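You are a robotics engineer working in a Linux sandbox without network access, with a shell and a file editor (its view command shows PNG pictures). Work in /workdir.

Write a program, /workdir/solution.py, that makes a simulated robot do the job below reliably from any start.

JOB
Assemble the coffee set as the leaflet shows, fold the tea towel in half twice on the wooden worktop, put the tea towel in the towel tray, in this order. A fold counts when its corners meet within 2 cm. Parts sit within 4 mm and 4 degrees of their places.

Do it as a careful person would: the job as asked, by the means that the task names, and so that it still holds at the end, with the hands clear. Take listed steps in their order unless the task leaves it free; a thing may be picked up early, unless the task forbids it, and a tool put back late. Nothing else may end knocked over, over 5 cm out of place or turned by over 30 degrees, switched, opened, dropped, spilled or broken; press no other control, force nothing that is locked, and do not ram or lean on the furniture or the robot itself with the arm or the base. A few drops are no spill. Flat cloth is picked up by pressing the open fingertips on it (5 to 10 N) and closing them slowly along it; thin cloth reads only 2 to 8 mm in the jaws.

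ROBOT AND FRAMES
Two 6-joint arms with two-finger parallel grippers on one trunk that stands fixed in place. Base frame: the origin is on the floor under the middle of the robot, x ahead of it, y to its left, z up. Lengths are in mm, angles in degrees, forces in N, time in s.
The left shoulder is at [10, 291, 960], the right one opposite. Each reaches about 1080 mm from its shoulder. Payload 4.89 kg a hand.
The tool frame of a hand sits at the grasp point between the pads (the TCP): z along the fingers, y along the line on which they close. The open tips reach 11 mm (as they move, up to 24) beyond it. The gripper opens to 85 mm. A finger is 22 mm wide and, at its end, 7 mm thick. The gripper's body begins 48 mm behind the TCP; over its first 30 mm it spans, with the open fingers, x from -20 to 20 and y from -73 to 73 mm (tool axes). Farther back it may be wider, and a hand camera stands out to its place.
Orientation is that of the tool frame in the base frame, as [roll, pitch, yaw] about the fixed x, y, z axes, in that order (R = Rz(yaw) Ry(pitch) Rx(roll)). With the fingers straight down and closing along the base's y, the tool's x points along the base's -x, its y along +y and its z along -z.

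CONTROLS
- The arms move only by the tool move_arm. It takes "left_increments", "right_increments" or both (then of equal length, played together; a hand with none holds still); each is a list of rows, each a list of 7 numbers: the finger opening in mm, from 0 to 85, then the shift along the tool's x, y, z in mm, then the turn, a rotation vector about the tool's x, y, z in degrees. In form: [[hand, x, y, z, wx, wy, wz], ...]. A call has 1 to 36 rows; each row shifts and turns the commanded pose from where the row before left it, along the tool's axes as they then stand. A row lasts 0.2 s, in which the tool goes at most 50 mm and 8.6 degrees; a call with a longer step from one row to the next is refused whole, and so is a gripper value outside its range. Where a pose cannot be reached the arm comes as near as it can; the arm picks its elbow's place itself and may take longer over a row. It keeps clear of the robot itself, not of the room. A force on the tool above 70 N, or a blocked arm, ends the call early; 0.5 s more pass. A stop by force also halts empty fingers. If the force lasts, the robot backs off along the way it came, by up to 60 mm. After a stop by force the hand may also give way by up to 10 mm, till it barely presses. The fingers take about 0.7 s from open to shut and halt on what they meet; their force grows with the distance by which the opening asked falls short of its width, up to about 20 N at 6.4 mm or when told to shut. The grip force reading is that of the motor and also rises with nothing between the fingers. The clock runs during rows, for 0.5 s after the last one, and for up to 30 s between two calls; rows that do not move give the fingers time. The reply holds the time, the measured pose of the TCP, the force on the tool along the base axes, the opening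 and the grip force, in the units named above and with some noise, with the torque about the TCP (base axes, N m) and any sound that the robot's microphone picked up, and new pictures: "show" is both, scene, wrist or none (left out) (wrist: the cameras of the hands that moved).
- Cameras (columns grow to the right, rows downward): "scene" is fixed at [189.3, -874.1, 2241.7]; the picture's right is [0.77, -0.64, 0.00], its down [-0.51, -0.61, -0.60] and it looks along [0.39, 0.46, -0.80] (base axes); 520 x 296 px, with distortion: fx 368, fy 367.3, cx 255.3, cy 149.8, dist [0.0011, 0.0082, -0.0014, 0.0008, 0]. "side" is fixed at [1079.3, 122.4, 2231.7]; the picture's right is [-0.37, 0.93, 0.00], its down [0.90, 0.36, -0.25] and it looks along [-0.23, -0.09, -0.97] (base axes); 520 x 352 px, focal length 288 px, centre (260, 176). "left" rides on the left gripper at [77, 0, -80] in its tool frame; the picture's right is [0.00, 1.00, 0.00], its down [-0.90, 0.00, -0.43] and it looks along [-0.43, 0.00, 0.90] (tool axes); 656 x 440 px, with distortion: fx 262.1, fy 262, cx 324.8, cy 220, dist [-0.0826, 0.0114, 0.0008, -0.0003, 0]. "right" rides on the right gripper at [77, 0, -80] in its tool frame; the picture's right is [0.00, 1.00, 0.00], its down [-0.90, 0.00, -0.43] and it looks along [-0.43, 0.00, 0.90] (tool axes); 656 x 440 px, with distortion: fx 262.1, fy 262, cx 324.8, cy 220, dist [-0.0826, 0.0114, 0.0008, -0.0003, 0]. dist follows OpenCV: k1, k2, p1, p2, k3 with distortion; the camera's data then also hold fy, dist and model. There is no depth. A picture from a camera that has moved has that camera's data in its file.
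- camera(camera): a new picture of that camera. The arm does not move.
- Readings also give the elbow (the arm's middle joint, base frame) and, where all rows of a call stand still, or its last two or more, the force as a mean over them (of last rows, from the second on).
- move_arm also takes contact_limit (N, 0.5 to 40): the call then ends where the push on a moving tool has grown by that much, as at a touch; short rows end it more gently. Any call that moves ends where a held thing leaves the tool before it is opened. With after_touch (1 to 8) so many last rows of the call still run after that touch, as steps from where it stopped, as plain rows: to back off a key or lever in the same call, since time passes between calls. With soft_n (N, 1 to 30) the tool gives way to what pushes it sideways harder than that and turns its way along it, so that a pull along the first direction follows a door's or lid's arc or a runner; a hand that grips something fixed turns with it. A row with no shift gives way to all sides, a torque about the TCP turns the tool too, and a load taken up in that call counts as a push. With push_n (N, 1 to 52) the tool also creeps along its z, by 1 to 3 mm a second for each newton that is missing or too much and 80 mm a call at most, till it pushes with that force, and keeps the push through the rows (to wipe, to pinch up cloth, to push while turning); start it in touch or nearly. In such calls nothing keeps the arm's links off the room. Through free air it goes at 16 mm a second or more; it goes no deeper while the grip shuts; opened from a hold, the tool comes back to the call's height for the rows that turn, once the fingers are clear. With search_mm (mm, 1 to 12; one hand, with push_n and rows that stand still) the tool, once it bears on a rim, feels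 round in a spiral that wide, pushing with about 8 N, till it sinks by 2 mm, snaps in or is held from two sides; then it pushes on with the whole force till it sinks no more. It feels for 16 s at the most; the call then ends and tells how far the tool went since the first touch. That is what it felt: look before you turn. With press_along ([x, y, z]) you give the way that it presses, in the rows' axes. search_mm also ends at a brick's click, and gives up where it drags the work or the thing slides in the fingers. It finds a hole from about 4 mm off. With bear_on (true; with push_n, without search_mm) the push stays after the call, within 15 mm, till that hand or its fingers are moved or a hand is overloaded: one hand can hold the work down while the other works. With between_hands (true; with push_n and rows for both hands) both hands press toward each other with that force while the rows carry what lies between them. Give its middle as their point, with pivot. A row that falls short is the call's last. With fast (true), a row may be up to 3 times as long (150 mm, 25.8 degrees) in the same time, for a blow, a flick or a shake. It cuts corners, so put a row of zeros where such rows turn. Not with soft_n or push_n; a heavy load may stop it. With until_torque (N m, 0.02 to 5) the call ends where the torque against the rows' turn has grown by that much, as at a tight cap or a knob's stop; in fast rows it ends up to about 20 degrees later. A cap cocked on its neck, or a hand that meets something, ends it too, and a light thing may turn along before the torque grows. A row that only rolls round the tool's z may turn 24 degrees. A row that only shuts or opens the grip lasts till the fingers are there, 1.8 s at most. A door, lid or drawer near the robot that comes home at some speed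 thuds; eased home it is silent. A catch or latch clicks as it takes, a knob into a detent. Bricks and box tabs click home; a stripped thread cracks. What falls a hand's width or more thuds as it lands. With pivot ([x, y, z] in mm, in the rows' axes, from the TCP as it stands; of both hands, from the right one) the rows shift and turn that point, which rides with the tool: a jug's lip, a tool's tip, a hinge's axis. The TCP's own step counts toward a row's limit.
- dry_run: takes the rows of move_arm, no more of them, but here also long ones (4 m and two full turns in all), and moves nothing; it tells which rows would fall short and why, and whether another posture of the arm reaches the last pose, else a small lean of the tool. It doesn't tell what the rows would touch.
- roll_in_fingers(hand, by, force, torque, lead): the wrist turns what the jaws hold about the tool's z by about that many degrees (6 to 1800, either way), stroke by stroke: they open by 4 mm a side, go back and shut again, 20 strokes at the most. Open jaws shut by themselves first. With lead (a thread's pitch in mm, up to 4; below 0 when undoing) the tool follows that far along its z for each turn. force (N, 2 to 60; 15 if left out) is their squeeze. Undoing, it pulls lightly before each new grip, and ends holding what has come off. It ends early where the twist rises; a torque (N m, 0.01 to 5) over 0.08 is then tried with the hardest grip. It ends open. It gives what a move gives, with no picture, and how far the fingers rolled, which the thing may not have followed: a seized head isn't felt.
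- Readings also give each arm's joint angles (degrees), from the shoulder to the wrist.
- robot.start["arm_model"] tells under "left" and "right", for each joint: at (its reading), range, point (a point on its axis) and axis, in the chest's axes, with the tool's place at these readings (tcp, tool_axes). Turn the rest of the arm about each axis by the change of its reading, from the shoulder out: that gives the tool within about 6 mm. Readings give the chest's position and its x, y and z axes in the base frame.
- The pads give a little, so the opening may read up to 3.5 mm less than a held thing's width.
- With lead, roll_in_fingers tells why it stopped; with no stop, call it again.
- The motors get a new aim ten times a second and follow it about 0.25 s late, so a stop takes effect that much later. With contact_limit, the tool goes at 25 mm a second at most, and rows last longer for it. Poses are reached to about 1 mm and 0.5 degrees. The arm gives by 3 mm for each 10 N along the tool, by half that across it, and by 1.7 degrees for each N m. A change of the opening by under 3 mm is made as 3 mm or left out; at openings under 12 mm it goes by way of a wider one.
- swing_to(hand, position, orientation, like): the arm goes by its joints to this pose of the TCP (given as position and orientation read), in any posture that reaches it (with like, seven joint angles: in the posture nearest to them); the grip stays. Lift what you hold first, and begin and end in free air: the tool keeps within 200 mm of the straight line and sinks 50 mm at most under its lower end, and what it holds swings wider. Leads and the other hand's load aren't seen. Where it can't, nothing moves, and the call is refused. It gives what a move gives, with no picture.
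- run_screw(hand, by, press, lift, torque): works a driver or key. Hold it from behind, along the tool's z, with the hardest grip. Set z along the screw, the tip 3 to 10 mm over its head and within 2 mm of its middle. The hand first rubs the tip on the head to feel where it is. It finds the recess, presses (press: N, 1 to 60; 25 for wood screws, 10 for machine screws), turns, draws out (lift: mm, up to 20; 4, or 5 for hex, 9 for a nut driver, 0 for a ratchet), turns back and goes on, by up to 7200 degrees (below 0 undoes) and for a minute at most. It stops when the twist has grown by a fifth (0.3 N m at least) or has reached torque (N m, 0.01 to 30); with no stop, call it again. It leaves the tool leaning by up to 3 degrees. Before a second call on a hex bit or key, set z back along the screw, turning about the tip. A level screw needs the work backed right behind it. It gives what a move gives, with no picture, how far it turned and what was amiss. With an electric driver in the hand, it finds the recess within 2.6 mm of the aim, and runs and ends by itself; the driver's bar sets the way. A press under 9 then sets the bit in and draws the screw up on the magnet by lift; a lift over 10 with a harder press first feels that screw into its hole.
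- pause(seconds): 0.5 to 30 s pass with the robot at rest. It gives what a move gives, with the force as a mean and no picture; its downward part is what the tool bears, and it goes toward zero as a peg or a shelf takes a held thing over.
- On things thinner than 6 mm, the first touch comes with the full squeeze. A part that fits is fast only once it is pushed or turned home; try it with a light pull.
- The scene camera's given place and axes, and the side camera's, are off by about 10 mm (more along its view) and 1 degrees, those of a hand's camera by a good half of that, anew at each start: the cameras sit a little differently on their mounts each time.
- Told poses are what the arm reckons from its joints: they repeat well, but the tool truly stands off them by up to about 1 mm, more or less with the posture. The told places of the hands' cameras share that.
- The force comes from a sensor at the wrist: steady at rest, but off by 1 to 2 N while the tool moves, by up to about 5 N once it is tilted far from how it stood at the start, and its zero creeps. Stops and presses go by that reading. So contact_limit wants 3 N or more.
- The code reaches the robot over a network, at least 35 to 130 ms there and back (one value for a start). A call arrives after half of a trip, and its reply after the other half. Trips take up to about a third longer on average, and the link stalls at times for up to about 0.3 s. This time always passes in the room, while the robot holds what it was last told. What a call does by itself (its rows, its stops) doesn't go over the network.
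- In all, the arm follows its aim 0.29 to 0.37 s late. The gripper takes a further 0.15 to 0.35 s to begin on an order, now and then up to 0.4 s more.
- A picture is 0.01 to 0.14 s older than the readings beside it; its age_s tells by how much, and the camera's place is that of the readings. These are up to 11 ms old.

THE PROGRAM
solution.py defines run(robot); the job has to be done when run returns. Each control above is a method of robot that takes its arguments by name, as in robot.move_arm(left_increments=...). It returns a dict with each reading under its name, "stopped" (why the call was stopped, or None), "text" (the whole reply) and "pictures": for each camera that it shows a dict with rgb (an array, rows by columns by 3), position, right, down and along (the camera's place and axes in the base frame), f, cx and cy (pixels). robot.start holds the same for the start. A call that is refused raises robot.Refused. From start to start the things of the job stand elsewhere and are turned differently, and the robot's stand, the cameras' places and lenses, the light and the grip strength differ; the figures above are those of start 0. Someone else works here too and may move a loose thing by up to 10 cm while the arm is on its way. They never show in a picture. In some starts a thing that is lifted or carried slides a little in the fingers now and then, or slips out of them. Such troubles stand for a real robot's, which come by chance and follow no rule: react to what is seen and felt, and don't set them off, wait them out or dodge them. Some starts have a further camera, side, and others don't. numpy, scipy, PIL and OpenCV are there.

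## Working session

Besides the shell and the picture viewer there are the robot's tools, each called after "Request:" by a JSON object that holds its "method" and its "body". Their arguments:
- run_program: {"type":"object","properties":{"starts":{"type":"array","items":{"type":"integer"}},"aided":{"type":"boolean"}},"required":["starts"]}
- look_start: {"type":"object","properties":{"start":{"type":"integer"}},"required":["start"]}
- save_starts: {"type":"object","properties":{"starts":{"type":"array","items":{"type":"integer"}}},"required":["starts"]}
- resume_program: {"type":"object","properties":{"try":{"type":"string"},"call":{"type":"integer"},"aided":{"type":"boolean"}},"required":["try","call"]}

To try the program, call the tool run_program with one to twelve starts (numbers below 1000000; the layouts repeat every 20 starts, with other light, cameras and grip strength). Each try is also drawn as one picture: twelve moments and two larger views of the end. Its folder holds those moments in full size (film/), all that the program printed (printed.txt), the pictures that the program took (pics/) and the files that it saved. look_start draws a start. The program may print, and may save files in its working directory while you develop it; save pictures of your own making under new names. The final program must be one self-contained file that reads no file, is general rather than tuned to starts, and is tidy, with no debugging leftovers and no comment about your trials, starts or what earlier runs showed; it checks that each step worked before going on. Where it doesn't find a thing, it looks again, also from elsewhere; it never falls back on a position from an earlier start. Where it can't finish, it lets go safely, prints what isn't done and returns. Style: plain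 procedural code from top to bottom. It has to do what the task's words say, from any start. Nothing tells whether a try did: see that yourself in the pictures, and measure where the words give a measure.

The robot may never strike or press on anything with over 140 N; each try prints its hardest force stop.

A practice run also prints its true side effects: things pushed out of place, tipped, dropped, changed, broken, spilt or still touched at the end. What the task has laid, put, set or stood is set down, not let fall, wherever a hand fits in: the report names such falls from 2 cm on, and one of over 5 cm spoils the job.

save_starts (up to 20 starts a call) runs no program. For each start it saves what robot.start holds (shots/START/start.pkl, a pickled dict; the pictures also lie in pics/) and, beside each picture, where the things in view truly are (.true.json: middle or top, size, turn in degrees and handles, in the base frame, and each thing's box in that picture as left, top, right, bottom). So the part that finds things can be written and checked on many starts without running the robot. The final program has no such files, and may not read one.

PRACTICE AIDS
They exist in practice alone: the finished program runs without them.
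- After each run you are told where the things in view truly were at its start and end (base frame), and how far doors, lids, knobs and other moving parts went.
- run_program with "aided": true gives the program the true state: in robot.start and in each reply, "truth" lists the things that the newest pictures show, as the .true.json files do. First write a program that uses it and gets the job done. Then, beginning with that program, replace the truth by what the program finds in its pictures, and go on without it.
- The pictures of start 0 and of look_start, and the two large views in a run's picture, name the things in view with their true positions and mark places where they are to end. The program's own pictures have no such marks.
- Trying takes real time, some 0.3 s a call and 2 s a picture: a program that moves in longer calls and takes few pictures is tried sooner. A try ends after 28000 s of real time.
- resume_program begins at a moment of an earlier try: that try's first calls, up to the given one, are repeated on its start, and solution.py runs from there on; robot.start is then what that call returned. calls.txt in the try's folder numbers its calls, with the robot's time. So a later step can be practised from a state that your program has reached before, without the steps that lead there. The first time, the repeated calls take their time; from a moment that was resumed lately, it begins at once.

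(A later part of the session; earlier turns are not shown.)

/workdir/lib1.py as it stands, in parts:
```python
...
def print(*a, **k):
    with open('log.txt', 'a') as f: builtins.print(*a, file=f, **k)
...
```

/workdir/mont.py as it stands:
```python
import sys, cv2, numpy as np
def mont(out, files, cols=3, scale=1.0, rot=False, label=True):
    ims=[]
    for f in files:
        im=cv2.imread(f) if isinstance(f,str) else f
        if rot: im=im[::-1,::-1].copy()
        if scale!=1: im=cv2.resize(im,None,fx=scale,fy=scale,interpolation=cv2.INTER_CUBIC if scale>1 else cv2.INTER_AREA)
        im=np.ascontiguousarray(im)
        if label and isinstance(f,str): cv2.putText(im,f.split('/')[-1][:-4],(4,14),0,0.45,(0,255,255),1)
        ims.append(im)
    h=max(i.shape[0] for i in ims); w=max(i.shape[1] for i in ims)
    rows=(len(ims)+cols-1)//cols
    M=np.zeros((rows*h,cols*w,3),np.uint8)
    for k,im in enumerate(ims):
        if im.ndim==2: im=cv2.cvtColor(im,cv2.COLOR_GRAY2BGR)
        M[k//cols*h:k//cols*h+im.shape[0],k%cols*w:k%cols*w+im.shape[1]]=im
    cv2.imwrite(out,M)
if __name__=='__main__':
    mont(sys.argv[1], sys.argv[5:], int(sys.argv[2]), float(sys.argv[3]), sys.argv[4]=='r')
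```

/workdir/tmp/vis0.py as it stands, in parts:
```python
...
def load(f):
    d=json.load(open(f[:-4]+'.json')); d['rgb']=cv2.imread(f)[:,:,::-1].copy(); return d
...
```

```bash
cd /workdir; cat > tmp/d.py <<'E'
import pickle,sys,cv2,numpy as np
sys.path.insert(0,'/workdir'); 
from mont import mont
def shots(s,run='020'): return pickle.load(open(f'/workdir/runs/{run}_start{s}/shots.pkl','rb'))
E
python3 - <<'E'
import sys; sys.path.insert(0,'tmp')
from d import *
sh=shots(31)
print([s['tag'] for s in sh])
print({k:v for k,v in sh[0]['pic'].items() if k!='rgb'})
for k,v in sh[0]['truth'].items(): print(k,v)
mont('tmp/a.png',[s['pic']['rgb'][:,:,::-1] for s in sh[:5]]+[sh[-1]['pic']['rgb'][:,:,::-1]],2,1.0,True)
E
```

```text
['s0', 's1', 's2', 's3', 's4', 'hover tasting glass', 'around tasting glass', 'over tasting glass', 'down tasting glass', 'after tasting glass', 'hover filter saucer', 'around filter saucer', 'over filter saucer', 'down filter saucer', 'after filter saucer', 'hover filter chamber', 'around filter chamber', 'over filter chamber', 'down filter chamber', 'after filter chamber', 'hover filter press', 'around filter press', 'over filter press', 'down filter press', 'after filter press', 'hover filter lid', 'around filter lid', 'over filter lid', 'down filter lid', 'after filter lid', 'hover milk pot', 'around milk pot', 'over milk pot', 'down milk pot', 'after milk pot', 'e0']
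{'position': array([ 639.1, -400. , 1270. ]), 'right': array([-8.0e-04,  1.0e+00, -4.3e-03]), 'down': array([0.9032, 0.0026, 0.4294]), 'along': array([ 0.4294, -0.0035, -0.9032]), 'f': 262.1, 'cx': 324.8, 'cy': 220.0, 'fy': 262.0, 'dist': array([-0.0826,  0.0114,  0.0008, -0.0003,  0.    ]), 'model': 'radial', 'age_s': 0.047}
serving board {'name': 'serving board', 'centre': [774.0, -339.0, 916.0], 'size': [160.0, 88.0, 13.0], 'yaw': 169.0, 'tilt': 0, 'foot_top_z': [910.0, 923.0]}
tasting glass {'name': 'tasting glass', 'centre': [921.0, -200.0, 945.0], 'size': [58.0, 58.0, 70.0], 'yaw': 66.0, 'tilt': 0, 'foot_top_z': [910.0, 980.0]}
filter saucer {'name': 'filter saucer', 'centre': [703.0, -496.0, 919.0], 'size': [80.0, 80.0, 18.0], 'yaw': -11.0, 'tilt': 0, 'foot_top_z': [910.0, 928.0]}
filter chamber {'name': 'filter chamber', 'centre': [835.0, -170.0, 936.0], 'size': [52.0, 52.0, 52.0], 'yaw': -16.0, 'tilt': 0, 'foot_top_z': [910.0, 962.0]}
filter press {'name': 'filter press', 'centre': [745.0, -215.0, 931.0], 'size': [44.0, 44.0, 41.0], 'yaw': 178.0, 'tilt': 0, 'foot_top_z': [910.0, 951.0]}
filter lid {'name': 'filter lid', 'centre': [911.0, -497.0, 923.0], 'size': [56.0, 56.0, 27.0], 'yaw': -114.0, 'tilt': 0, 'foot_top_z': [910.0, 937.0]}
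milk pot {'name': 'milk pot', 'centre': [920.0, -386.0, 932.0], 'size': [38.0, 38.0, 44.0], 'yaw': 10.0, 'tilt': 0, 'foot_top_z': [910.0, 954.0]}
tea towel {'name': 'tea towel', 'centre': [920.0, 101.0, 911.0], 'corners': [[1072.0, 296.0, 911.0], [771.0, 298.0, 911.0], [762.0, -104.0, 911.0], [1063.0, -107.0, 911.0]], 'top_z': 913.0, 'own_corners': [[762.0, -104.0, 911.0], [1063.0, -107.0, 911.0], [1072.0, 296.0, 911.0], [771.0, 298.0, 911.0]], 'lies_open': 1.0}
wooden worktop {'name': 'wooden worktop', 'top': [940.0, -9.0, 910.0], 'size': [1172.0, 596.0], 'yaw': -90.0}
towel tray {'name': 'towel tray', 'top': [885.0, 462.0, 914.0], 'size': [242.0, 292.0], 'yaw': -90.0}
coffee set leaflet {'name': 'coffee set leaflet', 'centre': [1096.0, -337.0, 1043.0], 'size': [420.0, 193.0, 265.0], 'yaw': -89.0, 'tilt': 0, 'foot_top_z': [910.0, 1175.0]}
```

View /workdir/tmp/a.png

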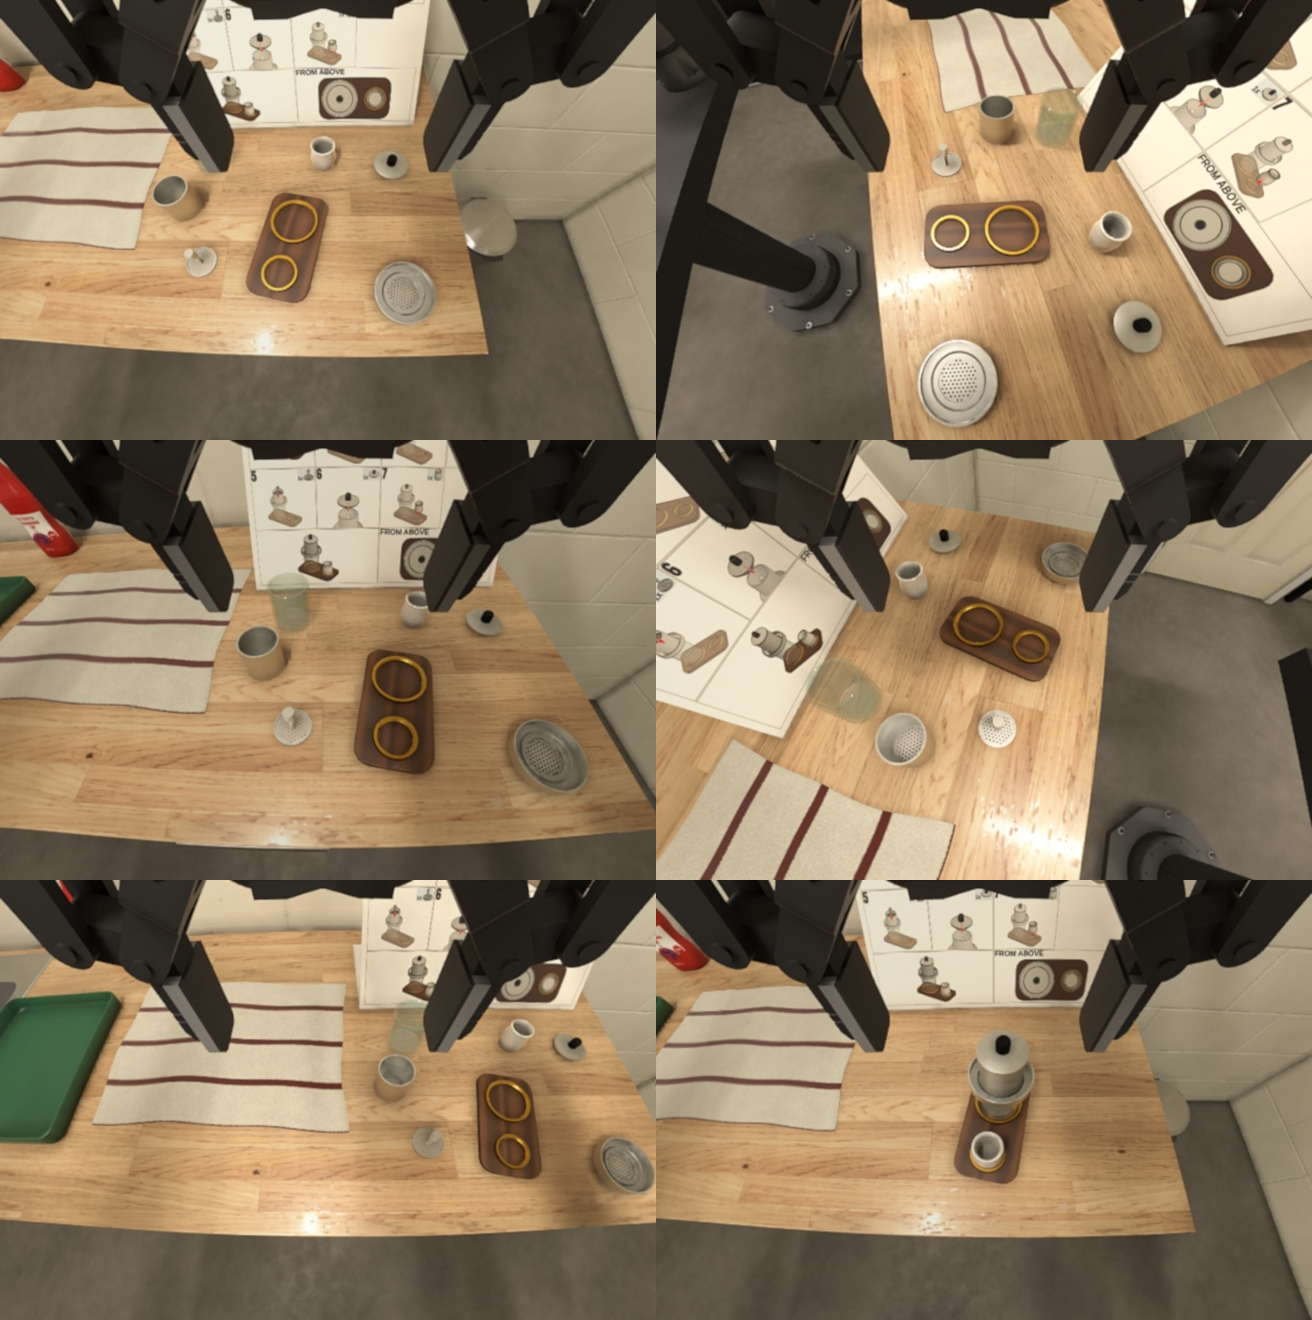

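```bash
cd /workdir; cat > vis1.py <<'E'
import itertools
import numpy as np, cv2
from scipy.spatial.transform import Rotation as Ro
from scipy.optimize import least_squares, linear_sum_assignment
from scipy import ndimage as ndi
TABLE = 910.0
MOUNT = {'left': np.zeros(6), 'right': np.zeros(6)}
def V(*a): return np.array(a, float)
def finger_mask(opening):
    """Pixels of a hand camera that the hand itself leaves free."""
    t = 8+1.1*opening
    half = [(0, 408), (t+10, 408), (t+12, 355), (t+8, 330), (t-12, 280), (t-12, 256), (t+36, 256), (t+80, 325), (t+150, 335), (t+235, 425), (t+235, 445), (0, 445)]
    m = np.ones((440, 656), np.uint8)
    for s in (1, -1): cv2.fillPoly(m, [np.int32([(326+s*x, y) for x, y in half])], 0)
    return m
def mkview(pic, hand, w):
    return dict(pic, hand=hand, free=finger_mask(w), axes=np.array([pic['right'], pic['down'], pic['along']], float), position=np.array(pic['position'], float))
def eye(v, mount=None):
    m = MOUNT[v['hand']] if mount is None else mount
    return v['position']+m[:3]@v['axes'], Ro.from_rotvec(m[3:], degrees=True).as_matrix()@v['axes']
def project(v, P):
    c, R = eye(v)
    q = (P-c)@R.T
    z = np.maximum(q[..., 2], 1); x = q[..., 0]/z; y = q[..., 1]/z
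    k1, k2, p1, p2, k3 = v['dist']; r = np.minimum(x*x+y*y, 4); s = 1+r*(k1+r*(k2+r*k3))
    return np.stack([v['f']*(x*s+2*p1*x*y+p2*(r+2*x*x))+v['cx'], v['fy']*(y*s+p1*(r+2*y*y)+2*p2*x*y)+v['cy']], -1).astype(np.float32)
def grid(lo, hi, res, z):
    X, Y = np.meshgrid(np.arange(lo[0], hi[0]+1e-6, res), np.arange(lo[1], hi[1]+1e-6, res), indexing='ij')
    return np.stack([X, Y, np.full_like(X, z)], -1)
def sample(img, uv): return cv2.remap(img, uv, None, cv2.INTER_LINEAR)
def blur(a, s): return cv2.GaussianBlur(a, (0, 0), s)
def calibrate(views, lo, hi, verbose=False):
    res, half = 1.5, 14
    P = grid(lo, hi, res, TABLE)
    for reach in (10, 3):
        flat = []
        for v in views:
            uv = project(v, P)
            g = np.log(sample(v['rgb'], uv).mean(2, dtype=np.float32)+8)
            ok = (sample(v['free'], uv) > 0) & (np.linalg.norm(P-v['position'], axis=2) < 560)
            flat.append((np.clip(blur(g, 0.8)-blur(g, 4), -0.08, 0.08), cv2.erode(ok.astype(np.uint8), np.ones((2*(half+reach)+1,)*2, np.uint8), borderValue=0)))
        pairs = []
        for i, j in itertools.combinations(range(len(views)), 2):
            (A, a), (B, b) = flat[i], flat[j]
            found = []
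            for r, c in np.argwhere((a & b)[::16, ::16])*16:
                T = A[r-half:r+half+1, c-half:c+half+1]
                n = half+reach
                s = cv2.matchTemplate(B[r-n:r+n+1, c-n:c+n+1], T, cv2.TM_CCOEFF_NORMED)
                y, x = np.unravel_index(s.argmax(), s.shape)
                if s[y, x] < 0.6 or not (0 < y < 2*reach and 0 < x < 2*reach): continue
                k = s[y-1:y+2, x-1:x+2]
                cross = (k[0, 2]+k[2, 0]-k[0, 0]-k[2, 2])/4
                H = np.array([[2*k[1, 1]-k[0, 1]-k[2, 1], cross], [cross, 2*k[1, 1]-k[1, 0]-k[1, 2]]], float)
                if np.linalg.eigvalsh(H)[0] < 0.004: continue
                d = V(y, x)-reach+np.linalg.solve(H, V(k[2, 1]-k[0, 1], k[1, 2]-k[1, 0])/2)
                found.append((P[r, c], P[r, c]+V(*d*res, 0), np.linalg.cholesky(H/0.2)))
            if found:
                p, q, L = map(np.array, zip(*found))
                ray = lambda v, X: (X-eye(v)[0])@eye(v)[1].T
                pairs.append((views[i], ray(views[i], p), views[j], ray(views[j], q), L))
        def misses(x):
            def spot(v, ray):
                c, R = eye(v, x[:6] if v['hand'] == 'left' else x[6:]); d = ray@R
                return c[:2]+d[:, :2]*(TABLE-c[2])/d[:, 2:]
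            e = [np.einsum('ni,nij->nj', spot(u, a)-spot(v, b), L).ravel() for u, a, v, b, L in pairs]
            return np.concatenate(e+[x*np.tile(V(.1, .1, .1, .8, .8, .8), 2)])
        x = np.r_[MOUNT['left'], MOUNT['right']]
        for scale in (3, 1, 0.4): x = least_squares(misses, x, loss='cauchy', f_scale=scale).x
        MOUNT['left'], MOUNT['right'] = x[:6], x[6:]
        e = np.abs(misses(x))
        if verbose: print(reach, len(e)//2, 'in', (e < 0.6).mean().round(2), 'med', np.median(e).round(2), x[6:].round(2))
    return (e < 0.6).sum()
E
cat > tmp/t1.py <<'E'
import sys,time; sys.path.insert(0,'tmp')
from d import *
import vis1; from vis1 import *
np.set_printoptions(precision=2,suppress=True,linewidth=200)
M={}
for s in (20,21,22,24,25,29,30,31,34,35,37,39):
    sh=shots(s); vs=[mkview(k['pic'],'right',k['w']) for k in sh[:5]]
    MOUNT['right']=np.zeros(6); t=time.time()
    print(s); calibrate(vs,(570,-650),(1010,300),True); print('  ',time.time()-t)
    M[s]=MOUNT['right'].copy()
pickle.dump(M,open('tmp/mounts.pkl','wb'))
E
python3 tmp/t1.py
```

```text
20
10 680 in 0.63 med 0.35 [ 6.33  1.7   4.12  0.67 -0.26 -0.07]
3 1340 in 0.82 med 0.24 [ 7.38  3.24  4.92  0.67 -0.31 -0.08]
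   1.3290719985961914
21
10 1425 in 0.66 med 0.39 [2.13 2.53 2.89 0.14 0.22 0.02]
3 1337 in 0.76 med 0.32 [2.22 2.78 2.88 0.11 0.23 0.02]
   1.4796414375305176
22
10 1561 in 0.72 med 0.28 [ 1.61  7.65  6.59 -0.5   0.37 -0.03]
3 1491 in 0.83 med 0.22 [ 1.66  7.89  6.49 -0.53  0.37 -0.03]
   1.3492956161499023
24
10 1304 in 0.81 med 0.19 [-3.52 -1.19 12.54 -0.58 -0.   -0.62]
3 1458 in 0.84 med 0.21 [-3.47 -1.13 12.64 -0.59  0.01 -0.62]
   1.2996416091918945
25
10 1338 in 0.64 med 0.39 [ 1.27 -7.84  6.31  0.69  0.3  -0.08]
3 1328 in 0.75 med 0.32 [ 1.31 -7.36  6.29  0.63  0.31 -0.07]
   1.3573098182678223
29
10 1110 in 0.83 med 0.18 [ 0.74 -5.26 12.73 -0.38  0.1   0.28]
3 1464 in 0.85 med 0.19 [ 0.9  -5.05 12.71 -0.42  0.13  0.29]
   1.2896804809570312
30
10 1544 in 0.7 med 0.33 [ 4.24  0.15  0.23 -0.29  0.31  0.14]
3 1447 in 0.8 med 0.27 [ 4.43  0.39  0.12 -0.33  0.34  0.14]
   1.33107328414917
31
10 1474 in 0.68 med 0.32 [-2.71  1.44  3.31  0.1  -0.66  0.04]
3 1442 in 0.8 med 0.23 [-2.65  1.56  3.12  0.09 -0.65  0.04]
   1.4242358207702637
34
10 1385 in 0.72 med 0.3 [ 1.07 -1.57 -8.43  0.42 -0.59  0.44]
3 1408 in 0.81 med 0.22 [ 1.1  -1.56 -8.43  0.42 -0.59  0.45]
   1.3960344791412354
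35
10 1288 in 0.83 med 0.23 [ 7.35 -4.45 -7.75  0.25 -0.4   0.39]
3 1569 in 0.86 med 0.21 [ 7.35 -4.26 -7.76  0.23 -0.4   0.38]
   1.3549628257751465
37
10 1136 in 0.68 med 0.3 [ 7.   -0.95  9.47 -0.39 -0.08 -0.29]
3 1239 in 0.8 med 0.21 [ 7.1  -0.6   9.34 -0.44 -0.08 -0.29]
   1.3785064220428467
39
10 1153 in 0.6 med 0.39 [ 0.94  4.14  3.75  0.28  0.42 -0.07]
3 1012 in 0.79 med 0.22 [ 0.91  4.23  3.73  0.27  0.42 -0.07]
   1.3362247943878174
```

```bash
cd /workdir; cat >> tmp/d.py <<'E'
import vis1
from vis1 import *
np.set_printoptions(precision=2,suppress=True,linewidth=200)
STARTS=(20,21,22,24,25,29,30,31,34,35,37,39)
def views(s,run='020'):
    sh=shots(s,run); MOUNT['right']=pickle.load(open('/workdir/tmp/mounts.pkl','rb'))[s]
    return sh,[mkview(k['pic'],k['hand'],k['w']) for k in sh]
def cropat(v,P,half=40,sc=3):
    u=project(v,np.array(P,float)[None])[0]
    d=np.linalg.norm(np.array(P)-v['position']); k=sc*d/330
    M=np.array([[-k,0,half*sc+k*u[0]],[0,-k,half*sc+k*u[1]]],float)
    return cv2.warpAffine(v['rgb'][:,:,::-1],M,(int(2*half*sc),)*2,flags=cv2.INTER_CUBIC),M
E
cat > tmp/t2.py <<'E'
import sys; sys.path.insert(0,'tmp')
from d import *
N=['tasting glass','filter saucer','filter chamber','filter press','filter lid','milk pot']
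s=int(sys.argv[1]); sh,vs=views(s); ims=[]
for n in N:
    for k,v in list(zip(sh,vs))[:5]+[(k,v) for k,v in zip(sh,vs) if k['tag']=='hover '+n]:
        t=(k['truth'] if k['tag'][0]=='h' else sh[4]['truth'])[n]
        ims.append(cropat(v,t['centre'],40,2.75)[0])
mont('tmp/a.png',ims,6)
E
python3 tmp/t2.py 24; cp tmp/a.png tmp/b.png; python3 tmp/t2.py 21
```

```text
(no output)
```

View /workdir/tmp/b.png

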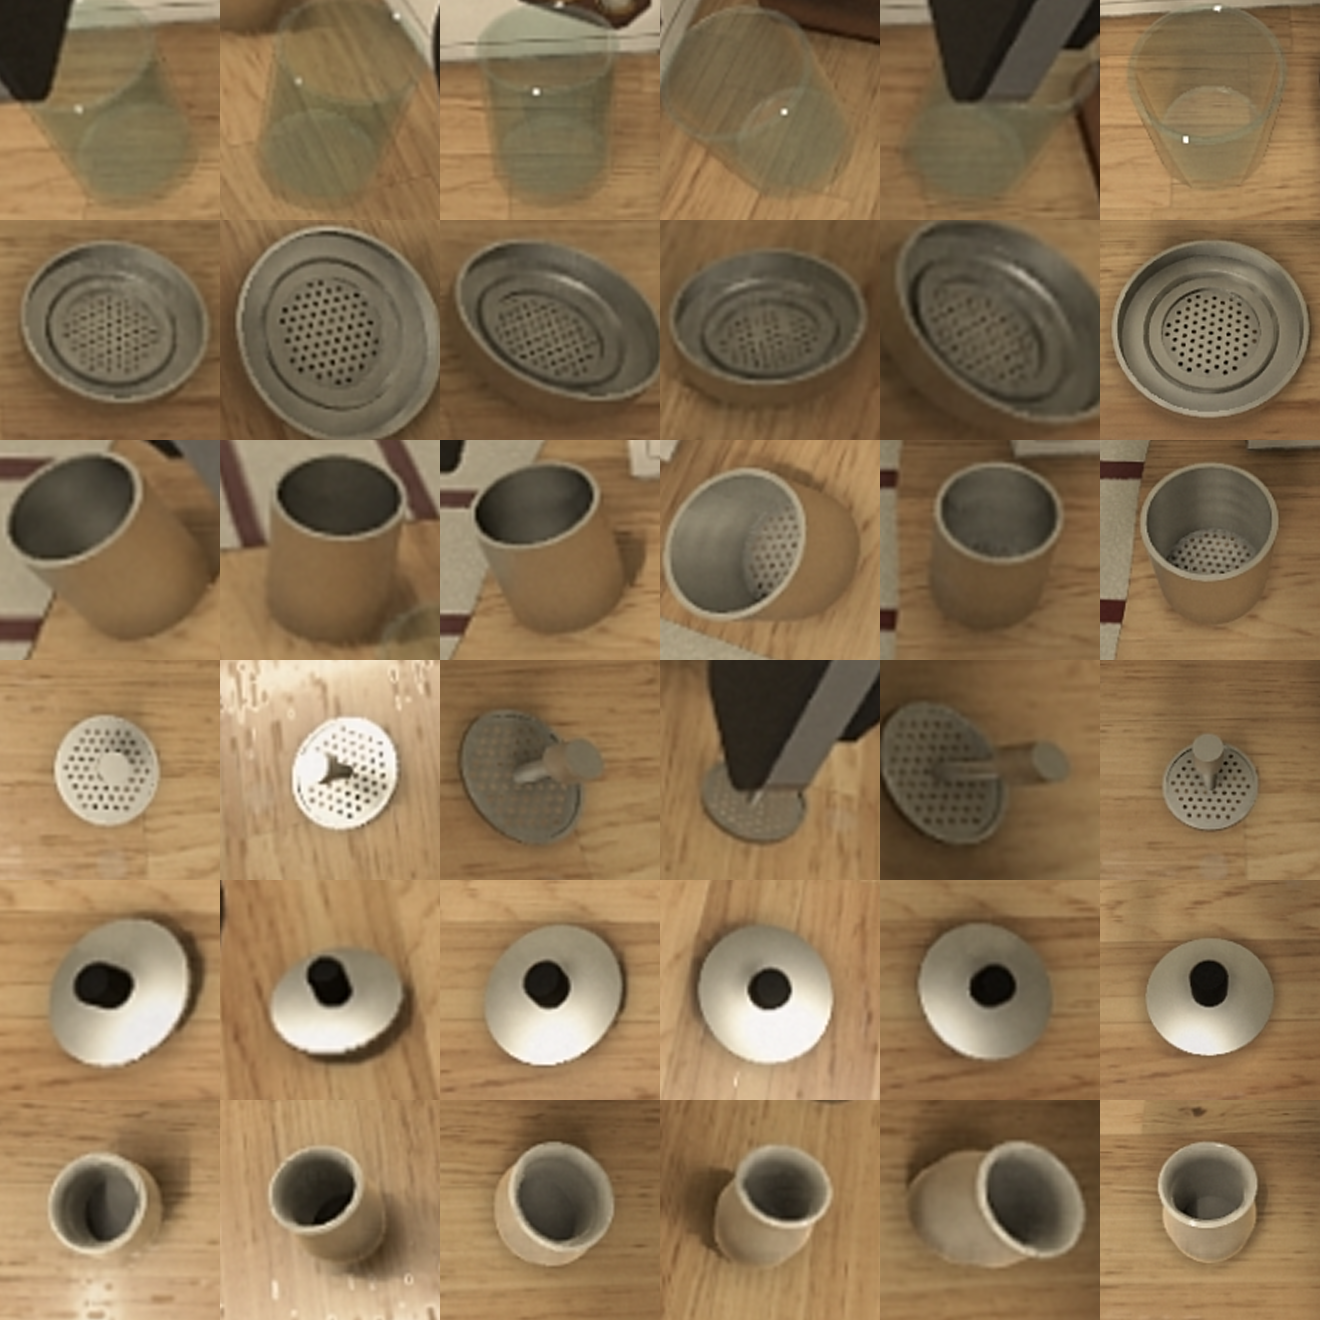

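View /workdir/tmp/a.png

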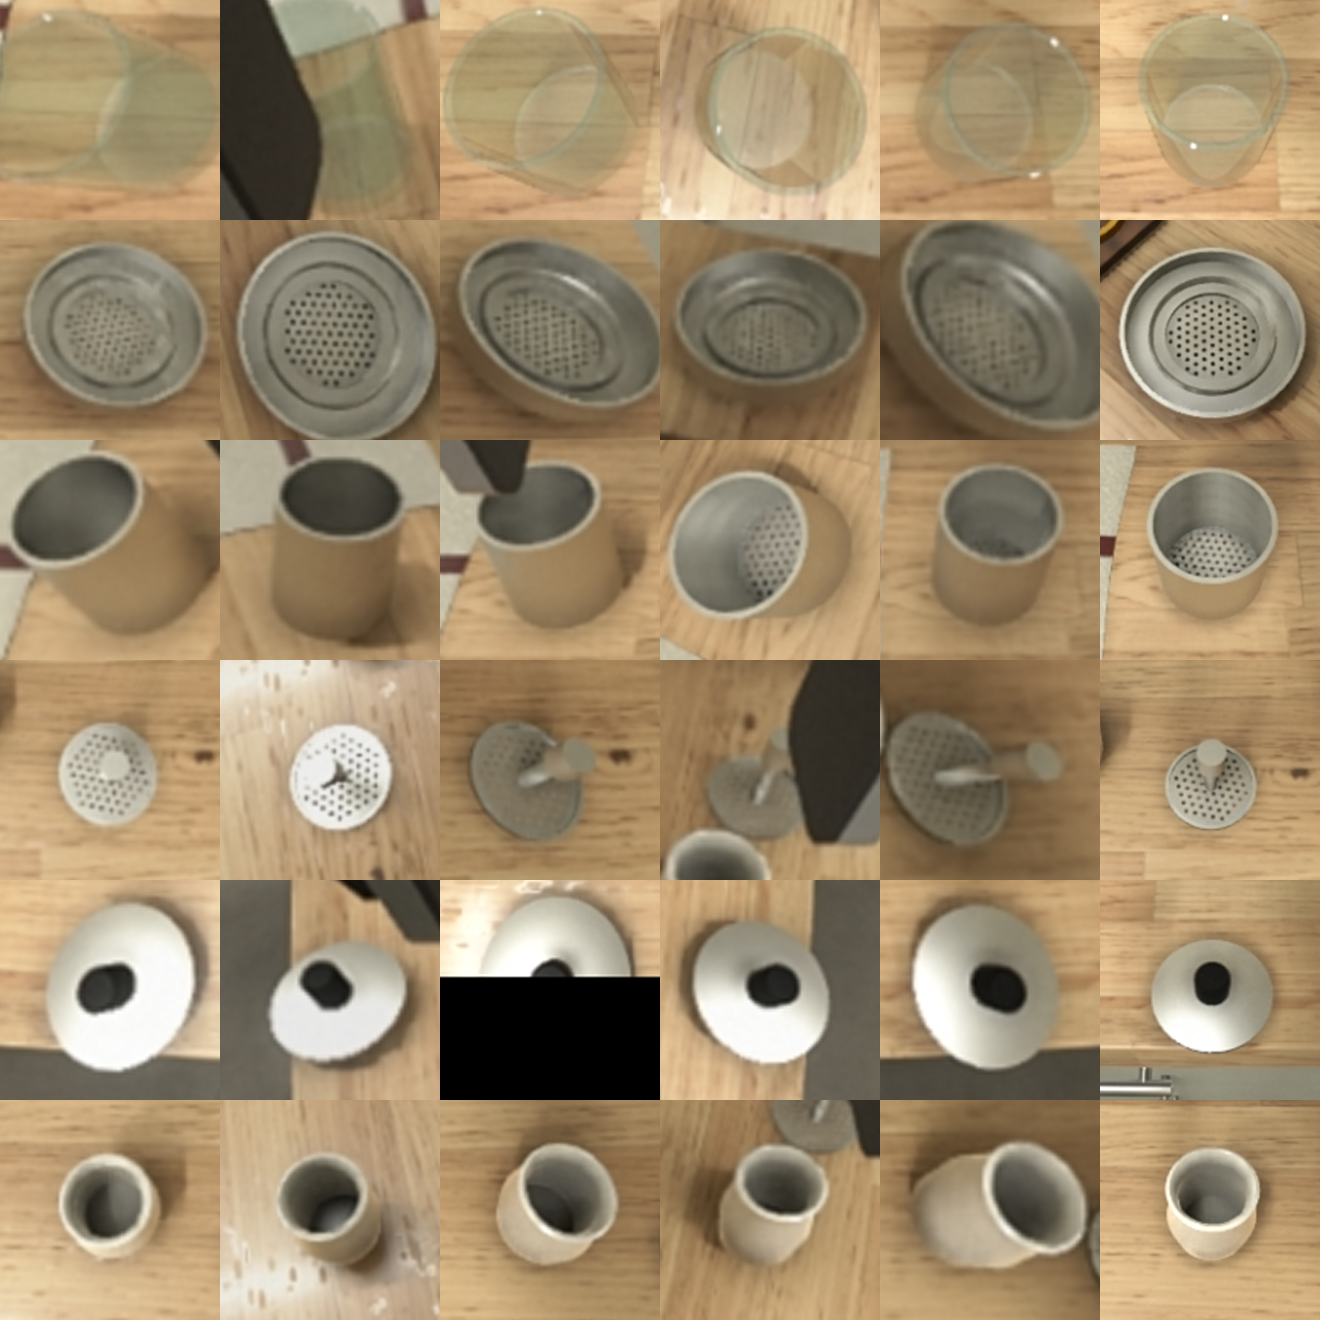

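```bash
cd /workdir; cat > tmp/t3.py <<'E'
import sys; sys.path.insert(0,'tmp')
from d import *
def chan(rgb):
    l=np.log(rgb.astype(np.float32)+6)
    return np.dstack([l.mean(2), l[...,2]-l[...,0], l[...,1]-0.55*l[...,0]-0.45*l[...,2]])
rows=[]
for s,idx in ((24,(0,2,5)),(21,(0,3,5)),(30,(1,2,5))):
    sh,vs=views(s)
    for i in idx:
        c=chan(vs[i]['rgb'])[::-1,::-1]
        if i==idx[0] or i==5:
            rows+= [np.uint8(np.clip((c[...,1]+1.1)*220,0,255)), np.uint8(np.clip((c[...,2]-np.median(c[200:,:,2]))*900+100,0,255))]
mont('tmp/a.png',rows[:8],2)
E
python3 tmp/t3.py
```

```text
(no output)
```

View /workdir/tmp/a.png

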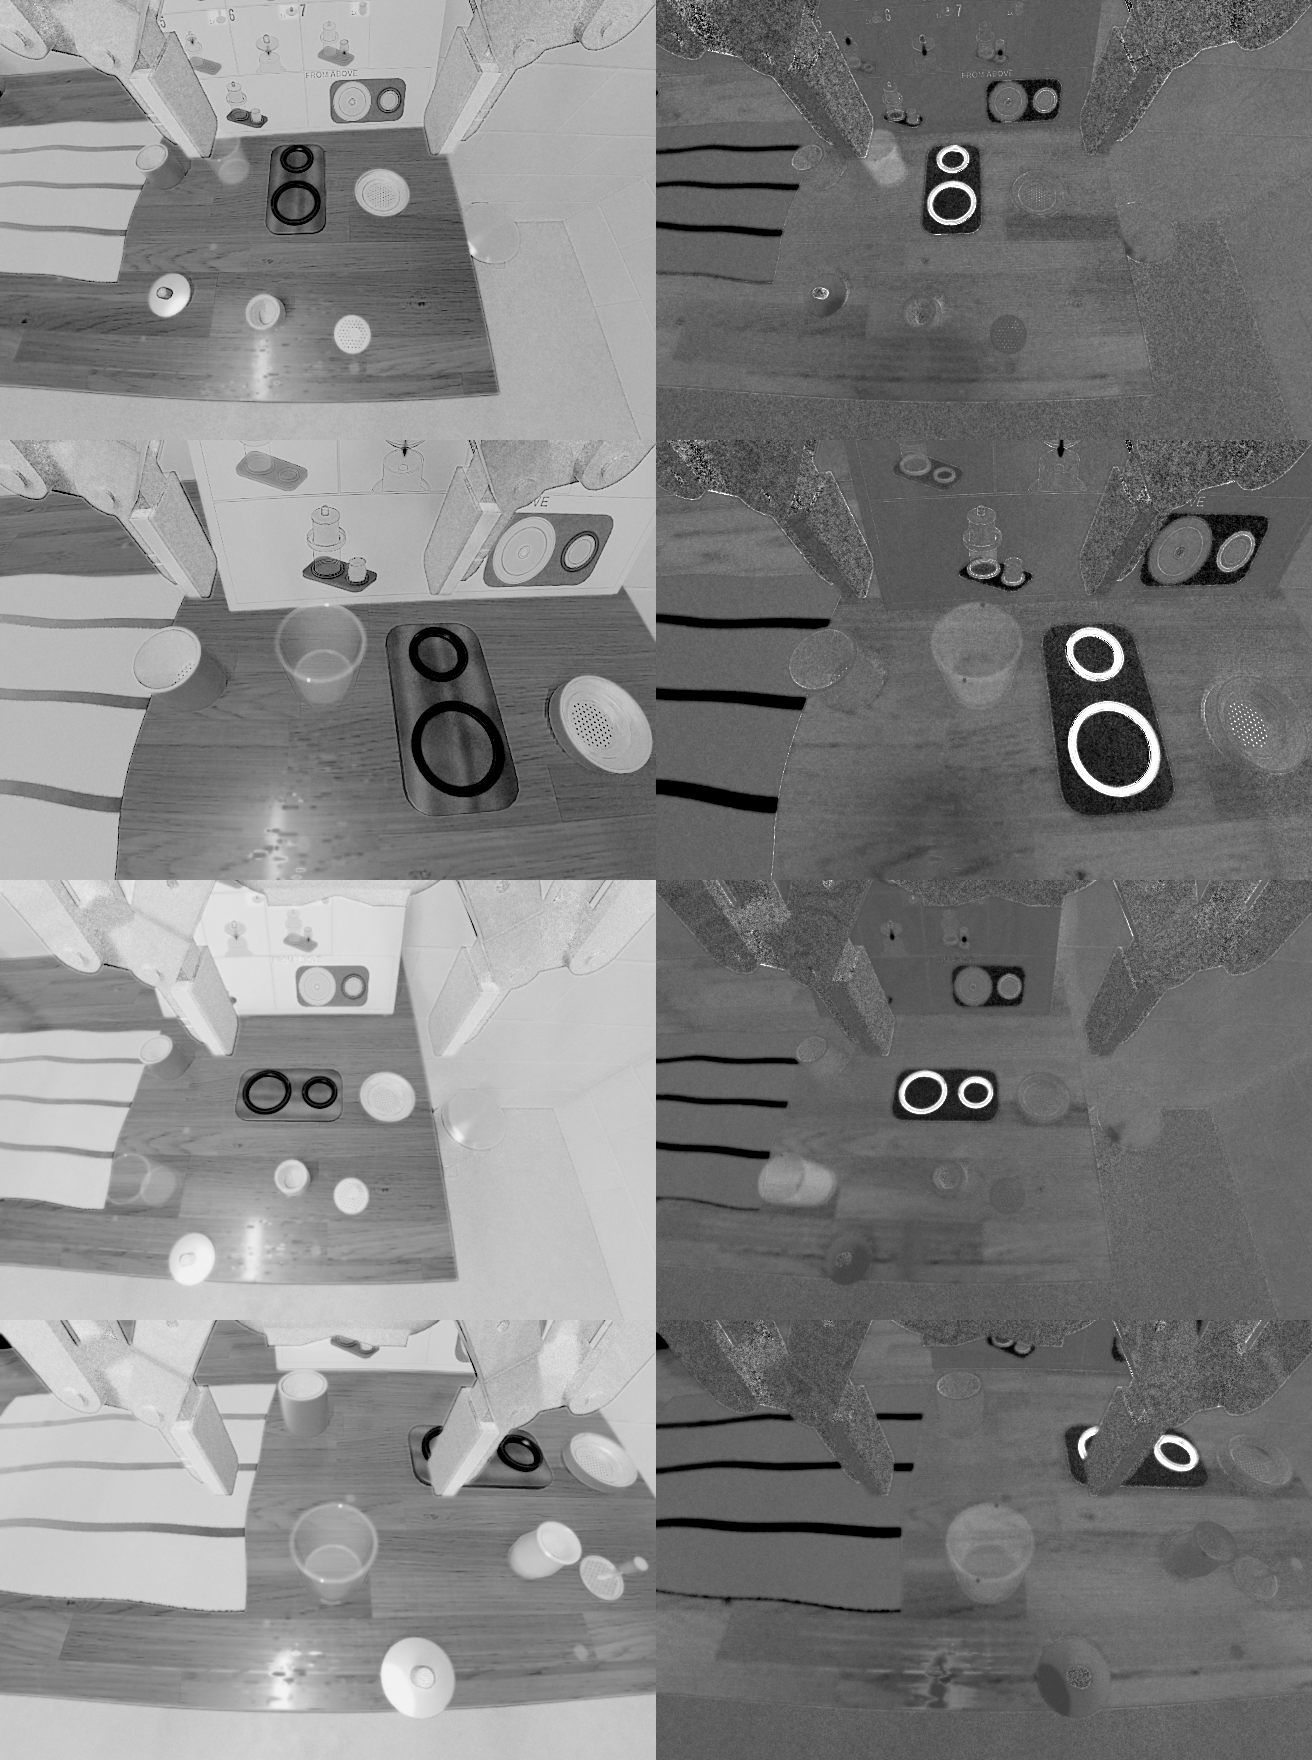

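```bash
cd /workdir; cat > tmp/t4.py <<'E'
import sys; sys.path.insert(0,'tmp')
from d import *
N=['tasting glass','filter saucer','filter chamber','filter press','filter lid','milk pot','big','small']
def chan(rgb):
    l=np.log(rgb.astype(np.float32)+6)
    return np.dstack([l.mean(2), l[...,2]-l[...,0], l[...,1]-0.55*l[...,0]-0.45*l[...,2]]).astype(np.float32)
R=np.arange(2,46,0.5); H=np.arange(0,76,1.0); A=np.linspace(0,2*np.pi,48,endpoint=False)
acc={n:[] for n in N}
eps=V(0.05,0.025,0.008)
for s in STARTS:
    sh,vs=views(s); T=dict(sh[4]['truth'])
    b=T['serving board']; u=V(np.cos(np.radians(b['yaw'])),np.sin(np.radians(b['yaw'])),0)
    T['big']={'centre':b['centre']-33.5*u}; T['small']={'centre':b['centre']+47.5*u}
    for v in vs[:5]:
        c=chan(v['rgb'])
        for n in N:
            x,y,_=T[n]['centre']
            if np.hypot(x-v['position'][0],y-v['position'][1])>280: continue
            hh,rr,aa=np.meshgrid(H,R,A,indexing='ij')
            def at(d):
                P=np.stack([x+(rr+d)*np.cos(aa),y+(rr+d)*np.sin(aa),910+hh],-1).reshape(len(H),-1,3)
                uv=project(v,P); return sample(c,uv).reshape(len(H),len(R),len(A),3),sample(v['free'],uv)
            (i,f),(o,_)=at(-0.7),at(0.7)
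            if f.mean()<0.95: continue
            g=(i-o)/1.4; acc[n].append((g/np.sqrt(g*g+eps**2)).mean(2))
ims=[]
for n in N:
    m=np.mean(acc[n],0); print(n,len(acc[n]))
    for k in range(3):
        for sg in (1,-1):
            a=sg*m[...,k]; pk=(a==ndi.maximum_filter(a,(15,7)))&(a>0.25)
            L=sorted([(round(float(a[i,j]),2),float(R[j]),float(H[i])) for i,j in np.argwhere(pk)],reverse=True)[:3]
            if L: print('   ','LBG'[k],sg,L)
E
python3 tmp/t4.py
```

```text
tasting glass 33
    B 1 [(0.6, 29.5, 70.0), (0.56, 24.5, 10.0)]
    B -1 [(0.53, 25.5, 70.0)]
    G 1 [(0.41, 29.5, 67.0), (0.27, 27.5, 14.0), (0.26, 29.0, 4.0)]
filter saucer 26
    L 1 [(0.69, 40.5, 18.0), (0.62, 26.0, 9.0), (0.28, 37.0, 9.0)]
    L -1 [(0.57, 29.0, 9.0), (0.45, 37.5, 18.0), (0.44, 21.5, 8.0)]
    B 1 [(0.92, 40.5, 18.0), (0.35, 26.0, 9.0)]
    B -1 [(0.35, 29.0, 9.0)]
    G 1 [(0.33, 38.0, 19.0), (0.3, 29.0, 9.0)]
    G -1 [(0.29, 26.0, 9.0)]
filter chamber 27
    L 1 [(0.61, 26.5, 52.0)]
    L -1 [(0.75, 23.0, 52.0), (0.26, 26.0, 1.0)]
    B 1 [(0.93, 26.5, 52.0), (0.27, 18.0, 63.0)]
    G 1 [(0.4, 23.5, 52.0)]
    G -1 [(0.26, 26.5, 52.0)]
filter press 32
    L 1 [(0.52, 22.5, 5.0), (0.51, 6.0, 41.0), (0.31, 2.0, 12.0)]
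    B 1 [(0.88, 22.5, 5.0), (0.65, 6.0, 41.0), (0.27, 2.0, 12.0)]
    B -1 [(0.27, 17.0, 2.0)]
filter lid 36
    L 1 [(0.67, 28.0, 9.0), (0.37, 4.0, 21.0)]
    L -1 [(0.82, 8.5, 22.0), (0.45, 5.0, 31.0), (0.39, 32.5, 8.0)]
    B 1 [(0.92, 28.0, 8.0), (0.57, 4.5, 23.0)]
    B -1 [(0.46, 8.5, 22.0), (0.46, 8.0, 14.0)]
    G 1 [(0.33, 8.0, 14.0), (0.3, 8.0, 24.0)]
    G -1 [(0.35, 4.5, 24.0)]
milk pot 35
    L 1 [(0.71, 19.5, 44.0)]
    L -1 [(0.91, 15.0, 42.0), (0.33, 25.0, 9.0)]
    B 1 [(0.9, 19.5, 44.0), (0.37, 18.0, 1.0), (0.36, 21.0, 16.0)]
    B -1 [(0.41, 15.0, 42.0)]
    G 1 [(0.35, 16.0, 44.0)]
    G -1 [(0.27, 19.5, 44.0)]
big 46
    L 1 [(0.79, 34.0, 13.0), (0.57, 26.0, 10.0)]
    L -1 [(0.8, 30.0, 11.0), (0.52, 38.0, 14.0), (0.37, 34.5, 2.0)]
    B 1 [(0.86, 27.0, 10.0), (0.27, 4.5, 9.0)]
    B -1 [(0.85, 37.0, 12.0), (0.47, 33.5, 19.0), (0.47, 31.5, 15.0)]
    G 1 [(0.91, 36.5, 11.0)]
    G -1 [(0.9, 27.0, 10.0)]
small 39
    L 1 [(0.51, 15.5, 10.0), (0.4, 24.5, 13.0)]
    L -1 [(0.46, 20.0, 12.0), (0.36, 29.0, 14.0), (0.29, 34.0, 6.0)]
    B 1 [(0.66, 16.5, 10.0)]
    B -1 [(0.59, 27.5, 12.0), (0.45, 23.0, 20.0)]
    G 1 [(0.77, 26.0, 9.0)]
    G -1 [(0.75, 17.5, 9.0), (0.35, 44.5, 7.0)]
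```

```bash
cd /workdir; python3 - <<'E'
s=open('vis1.py').read()
s=s.replace("""    return dict(pic, hand=hand, free=finger_mask(w),""","""    l = np.log(pic['rgb'].astype(np.float32)+6)
    tones = [l.mean(2), l[..., 2]-l[..., 0], l[..., 1]-0.55*l[..., 0]-0.45*l[..., 2]]
    return dict(pic, tones=tones, hand=hand, free=finger_mask(w),""")
s+='''
LIGHT, BLUE, GREEN = 0, 1, 2
FAINT = (0.05, 0.025, 0.012)
# circles: tone, +1 where the tone falls outward, radius, height
CIRCLES = {
 'tasting glass': [(BLUE, 1, 29.5, 70), (BLUE, -1, 25.5, 70), (BLUE, 1, 24.5, 10), (GREEN, 1, 29.5, 68)],
 'filter saucer': [(BLUE, 1, 40.5, 18), (LIGHT, 1, 26, 9), (LIGHT, -1, 29, 9)],
 'filter chamber': [(BLUE, 1, 26.5, 52), (LIGHT, -1, 23, 52)],
 'filter press': [(BLUE, 1, 22.5, 5), (BLUE, 1, 6, 41)],
 'filter lid': [(BLUE, 1, 28, 8), (LIGHT, -1, 8.5, 22)],
 'milk pot': [(BLUE, 1, 19.5, 44), (LIGHT, -1, 15, 42)],
 'big': [(GREEN, 1, 36.5, 11), (GREEN, -1, 27, 10)],
 'small': [(GREEN, 1, 26, 10), (GREEN, -1, 17, 10)]}
def ring_map(views, circles, lo, hi, res, lift=0):
    n = int(43/res)+2
    total = weight = 0
    y, x = np.mgrid[-n:n+1, -n:n+1]*res
    d = np.hypot(x, y)+1e-6
    for tone, sign, r, h in circles:
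        P = grid(V(*lo[:2])-n*res, V(*hi[:2])+n*res, res, TABLE+lift+h)
        ring = np.exp(-0.5*((d-r)/(0.5*res))**2); ring = np.float32(ring/ring.sum())
        gx = gy = seen = 0
        for v in views:
            uv = project(v, P)
            a = sample(v['tones'][tone], uv)
            w = cv2.erode(sample(v['free'], uv), None)*np.float32(np.clip((560-np.linalg.norm(P-v['position'], axis=2))/200, 0, 1))
            dy, dx = np.gradient(a, res)
            k = w/np.sqrt(dx*dx+dy*dy+FAINT[tone]**2)
            gx, gy, seen = gx+dx*k, gy+dy*k, seen+w
        total = total-sign*(cv2.filter2D(gx, -1, ring*x/d)+cv2.filter2D(gy, -1, ring*y/d))
        weight = weight+cv2.filter2D(seen, -1, ring)
    return (total/np.maximum(weight, 0.6*len(circles)))[n:-n, n:-n]
def peaks(m, lo, res, count):
    top = np.argwhere((m == ndi.maximum_filter(m, int(30/res))) & (m > 0.05))
    return [(float(m[i, j]), V(lo[0]+i*res, lo[1]+j*res)) for i, j in sorted(top, key=lambda k: -m[k[0], k[1]])[:count]]
def refine(views, circles, p, span=4, lift=0):
    m = ring_map(views, circles, p[:2]-span, p[:2]+span, 0.5, lift)
    m = blur(m, 1)
    i, j = np.unravel_index(m.argmax(), m.shape)
    return float(m[i, j]), p[:2]-span+V(i, j)*0.5
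'''
open('vis1.py','w').write(s)
E
cat > tmp/t5.py <<'E'
import sys,time; sys.path.insert(0,'tmp')
from d import *
for s in STARTS:
    sh,vs=views(s); T=dict(sh[4]['truth'])
    b=T['serving board']; u=V(np.cos(np.radians(b['yaw'])),np.sin(np.radians(b['yaw'])),0)
    T['big']={'centre':b['centre']-33.5*u}; T['small']={'centre':b['centre']+47.5*u}
    lo,hi=(570,-650),(1010,60); t=time.time(); out=[]; F={}
    for n,c in CIRCLES.items():
        pk=peaks(ring_map(vs[:5],c,lo,hi,1.5),lo,1.5,2)
        sc,p=refine(vs[:5],c,pk[0][1]); F[n]=p
        out.append('%s %.2f/%.2f (%+.1f,%+.1f)'%(n.split()[-1][:3],pk[0][0],pk[1][0],*(p-T[n]['centre'][:2])))
    print(s,' '.join(out),'d %.1f'%np.linalg.norm(F['big']-F['small']),'%.1fs'%(time.time()-t))
E
python3 tmp/t5.py
```

```text
20 gla 0.48/0.13 (+0.5,+2.0) sau 0.75/0.30 (-0.5,+2.0) cha 0.71/0.19 (+0.5,+2.0) pre 0.64/0.28 (+0.0,+2.0) lid 0.88/0.36 (+0.0,+1.0) pot 0.87/0.25 (-1.0,+2.0) big 0.91/0.20 (+0.5,+0.7) sma 0.89/0.26 (+0.0,+2.7) d 78.9 2.1s
21 gla 0.50/0.13 (+0.5,-1.0) sau 0.67/0.28 (+0.0,-1.0) cha 0.81/0.17 (+1.5,-0.5) pre 0.71/0.31 (+0.5,-0.5) lid 0.85/0.33 (+1.0,-1.0) pot 0.90/0.27 (+1.0,-0.5) big 0.93/0.18 (+1.5,-1.0) sma 0.90/0.26 (+0.5,+1.0) d 79.0 1.9s
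22 gla 0.41/0.19 (+0.5,+0.5) sau 0.47/0.30 (+0.0,+0.5) cha 0.87/0.21 (+1.0,+0.5) pre 0.82/0.31 (+1.0,+1.5) lid 0.91/0.42 (+1.5,+0.5) pot 0.85/0.30 (+1.0,+0.5) big 0.93/0.18 (+0.9,+0.1) sma 0.93/0.27 (+0.4,+2.3) d 78.8 1.9s
24 gla 0.45/0.15 (+0.0,+0.0) sau 0.69/0.33 (+0.5,-0.5) cha 0.83/0.16 (+0.5,-0.5) pre 0.76/0.28 (+0.5,+0.5) lid 0.87/0.32 (+1.0,+0.5) pot 0.90/0.24 (+1.0,+0.5) big 0.90/0.18 (+1.5,-0.4) sma 0.84/0.26 (-1.0,+0.2) d 78.5 1.9s
25 gla 0.51/0.13 (-1.0,-1.0) sau 0.75/0.33 (-0.5,-1.5) cha 0.86/0.16 (-0.5,-1.0) pre 0.81/0.30 (+0.0,-2.0) lid 0.82/0.39 (-0.5,-1.5) pot 0.91/0.24 (-1.0,-1.5) big 0.87/0.17 (-1.1,-1.0) sma 0.90/0.25 (-0.7,-3.0) d 79.0 1.9s
29 gla 0.51/0.14 (+0.5,-1.5) sau 0.60/0.31 (+0.5,-2.0) cha 0.90/0.19 (+1.5,-2.0) pre 0.75/0.28 (+1.0,-1.0) lid 0.86/0.24 (+1.5,-1.5) pot 0.91/0.21 (+1.0,-1.0) big 0.90/0.18 (+1.1,-2.1) sma 0.89/0.27 (+2.8,-2.6) d 79.3 1.9s
30 gla 0.35/0.16 (+0.5,-0.5) sau 0.59/0.29 (+0.5,-1.5) cha 0.77/0.20 (+1.0,-1.0) pre 0.78/0.35 (+1.5,-1.0) lid 0.88/0.45 (+0.5,-1.5) pot 0.72/0.30 (+1.5,-1.5) big 0.95/0.17 (+0.8,-0.9) sma 0.91/0.27 (+2.4,-0.0) d 79.2 1.9s
31 gla 0.35/0.16 (-2.5,-1.0) sau 0.67/0.30 (-1.0,+0.0) cha 0.83/0.22 (-1.5,-0.5) pre 0.79/0.31 (-1.0,-0.5) lid 0.80/0.34 (-1.5,-1.0) pot 0.84/0.24 (-1.5,-1.0) big 0.94/0.18 (-1.9,-0.6) sma 0.93/0.27 (+0.1,-1.1) d 78.9 1.9s
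34 gla 0.37/0.16 (-0.5,-0.5) sau 0.66/0.27 (-0.5,+0.0) cha 0.78/0.16 (+0.5,-0.5) pre 0.73/0.29 (+0.0,+0.5) lid 0.85/0.33 (+0.5,-0.5) pot 0.90/0.22 (+0.5,+0.5) big 0.93/0.17 (+0.4,-0.1) sma 0.87/0.26 (-1.7,-0.7) d 78.9 2.0s
35 gla 0.49/0.17 (+1.0,+0.0) sau 0.60/0.30 (+0.5,-1.0) cha 0.86/0.17 (+0.5,-0.5) pre 0.82/0.29 (+0.5,-0.5) lid 0.85/0.29 (+1.0,+0.0) pot 0.87/0.27 (+0.5,+0.0) big 0.87/0.17 (+0.8,-0.1) sma 0.88/0.26 (+1.3,-1.9) d 79.2 2.0s
37 gla 0.47/0.16 (+0.5,-0.5) sau 0.72/0.29 (+0.5,+0.0) cha 0.90/0.19 (+1.0,+0.0) pre 0.72/0.32 (+1.5,+0.0) lid 0.85/0.42 (+1.0,-0.5) pot 0.86/0.26 (+1.0,+0.5) big 0.90/0.17 (+1.0,+1.1) sma 0.88/0.26 (+1.3,-1.0) d 78.9 1.9s
39 gla 0.48/0.15 (+0.5,+0.0) sau 0.71/0.34 (+0.5,+0.5) cha 0.83/0.18 (+1.0,+0.5) pre 0.87/0.42 (+0.5,-0.5) lid 0.79/0.35 (+0.5,+0.0) pot 0.88/0.24 (+0.0,+0.0) big 0.91/0.17 (+0.5,-0.5) sma 0.92/0.27 (+0.5,+1.5) d 79.0 1.9s
```

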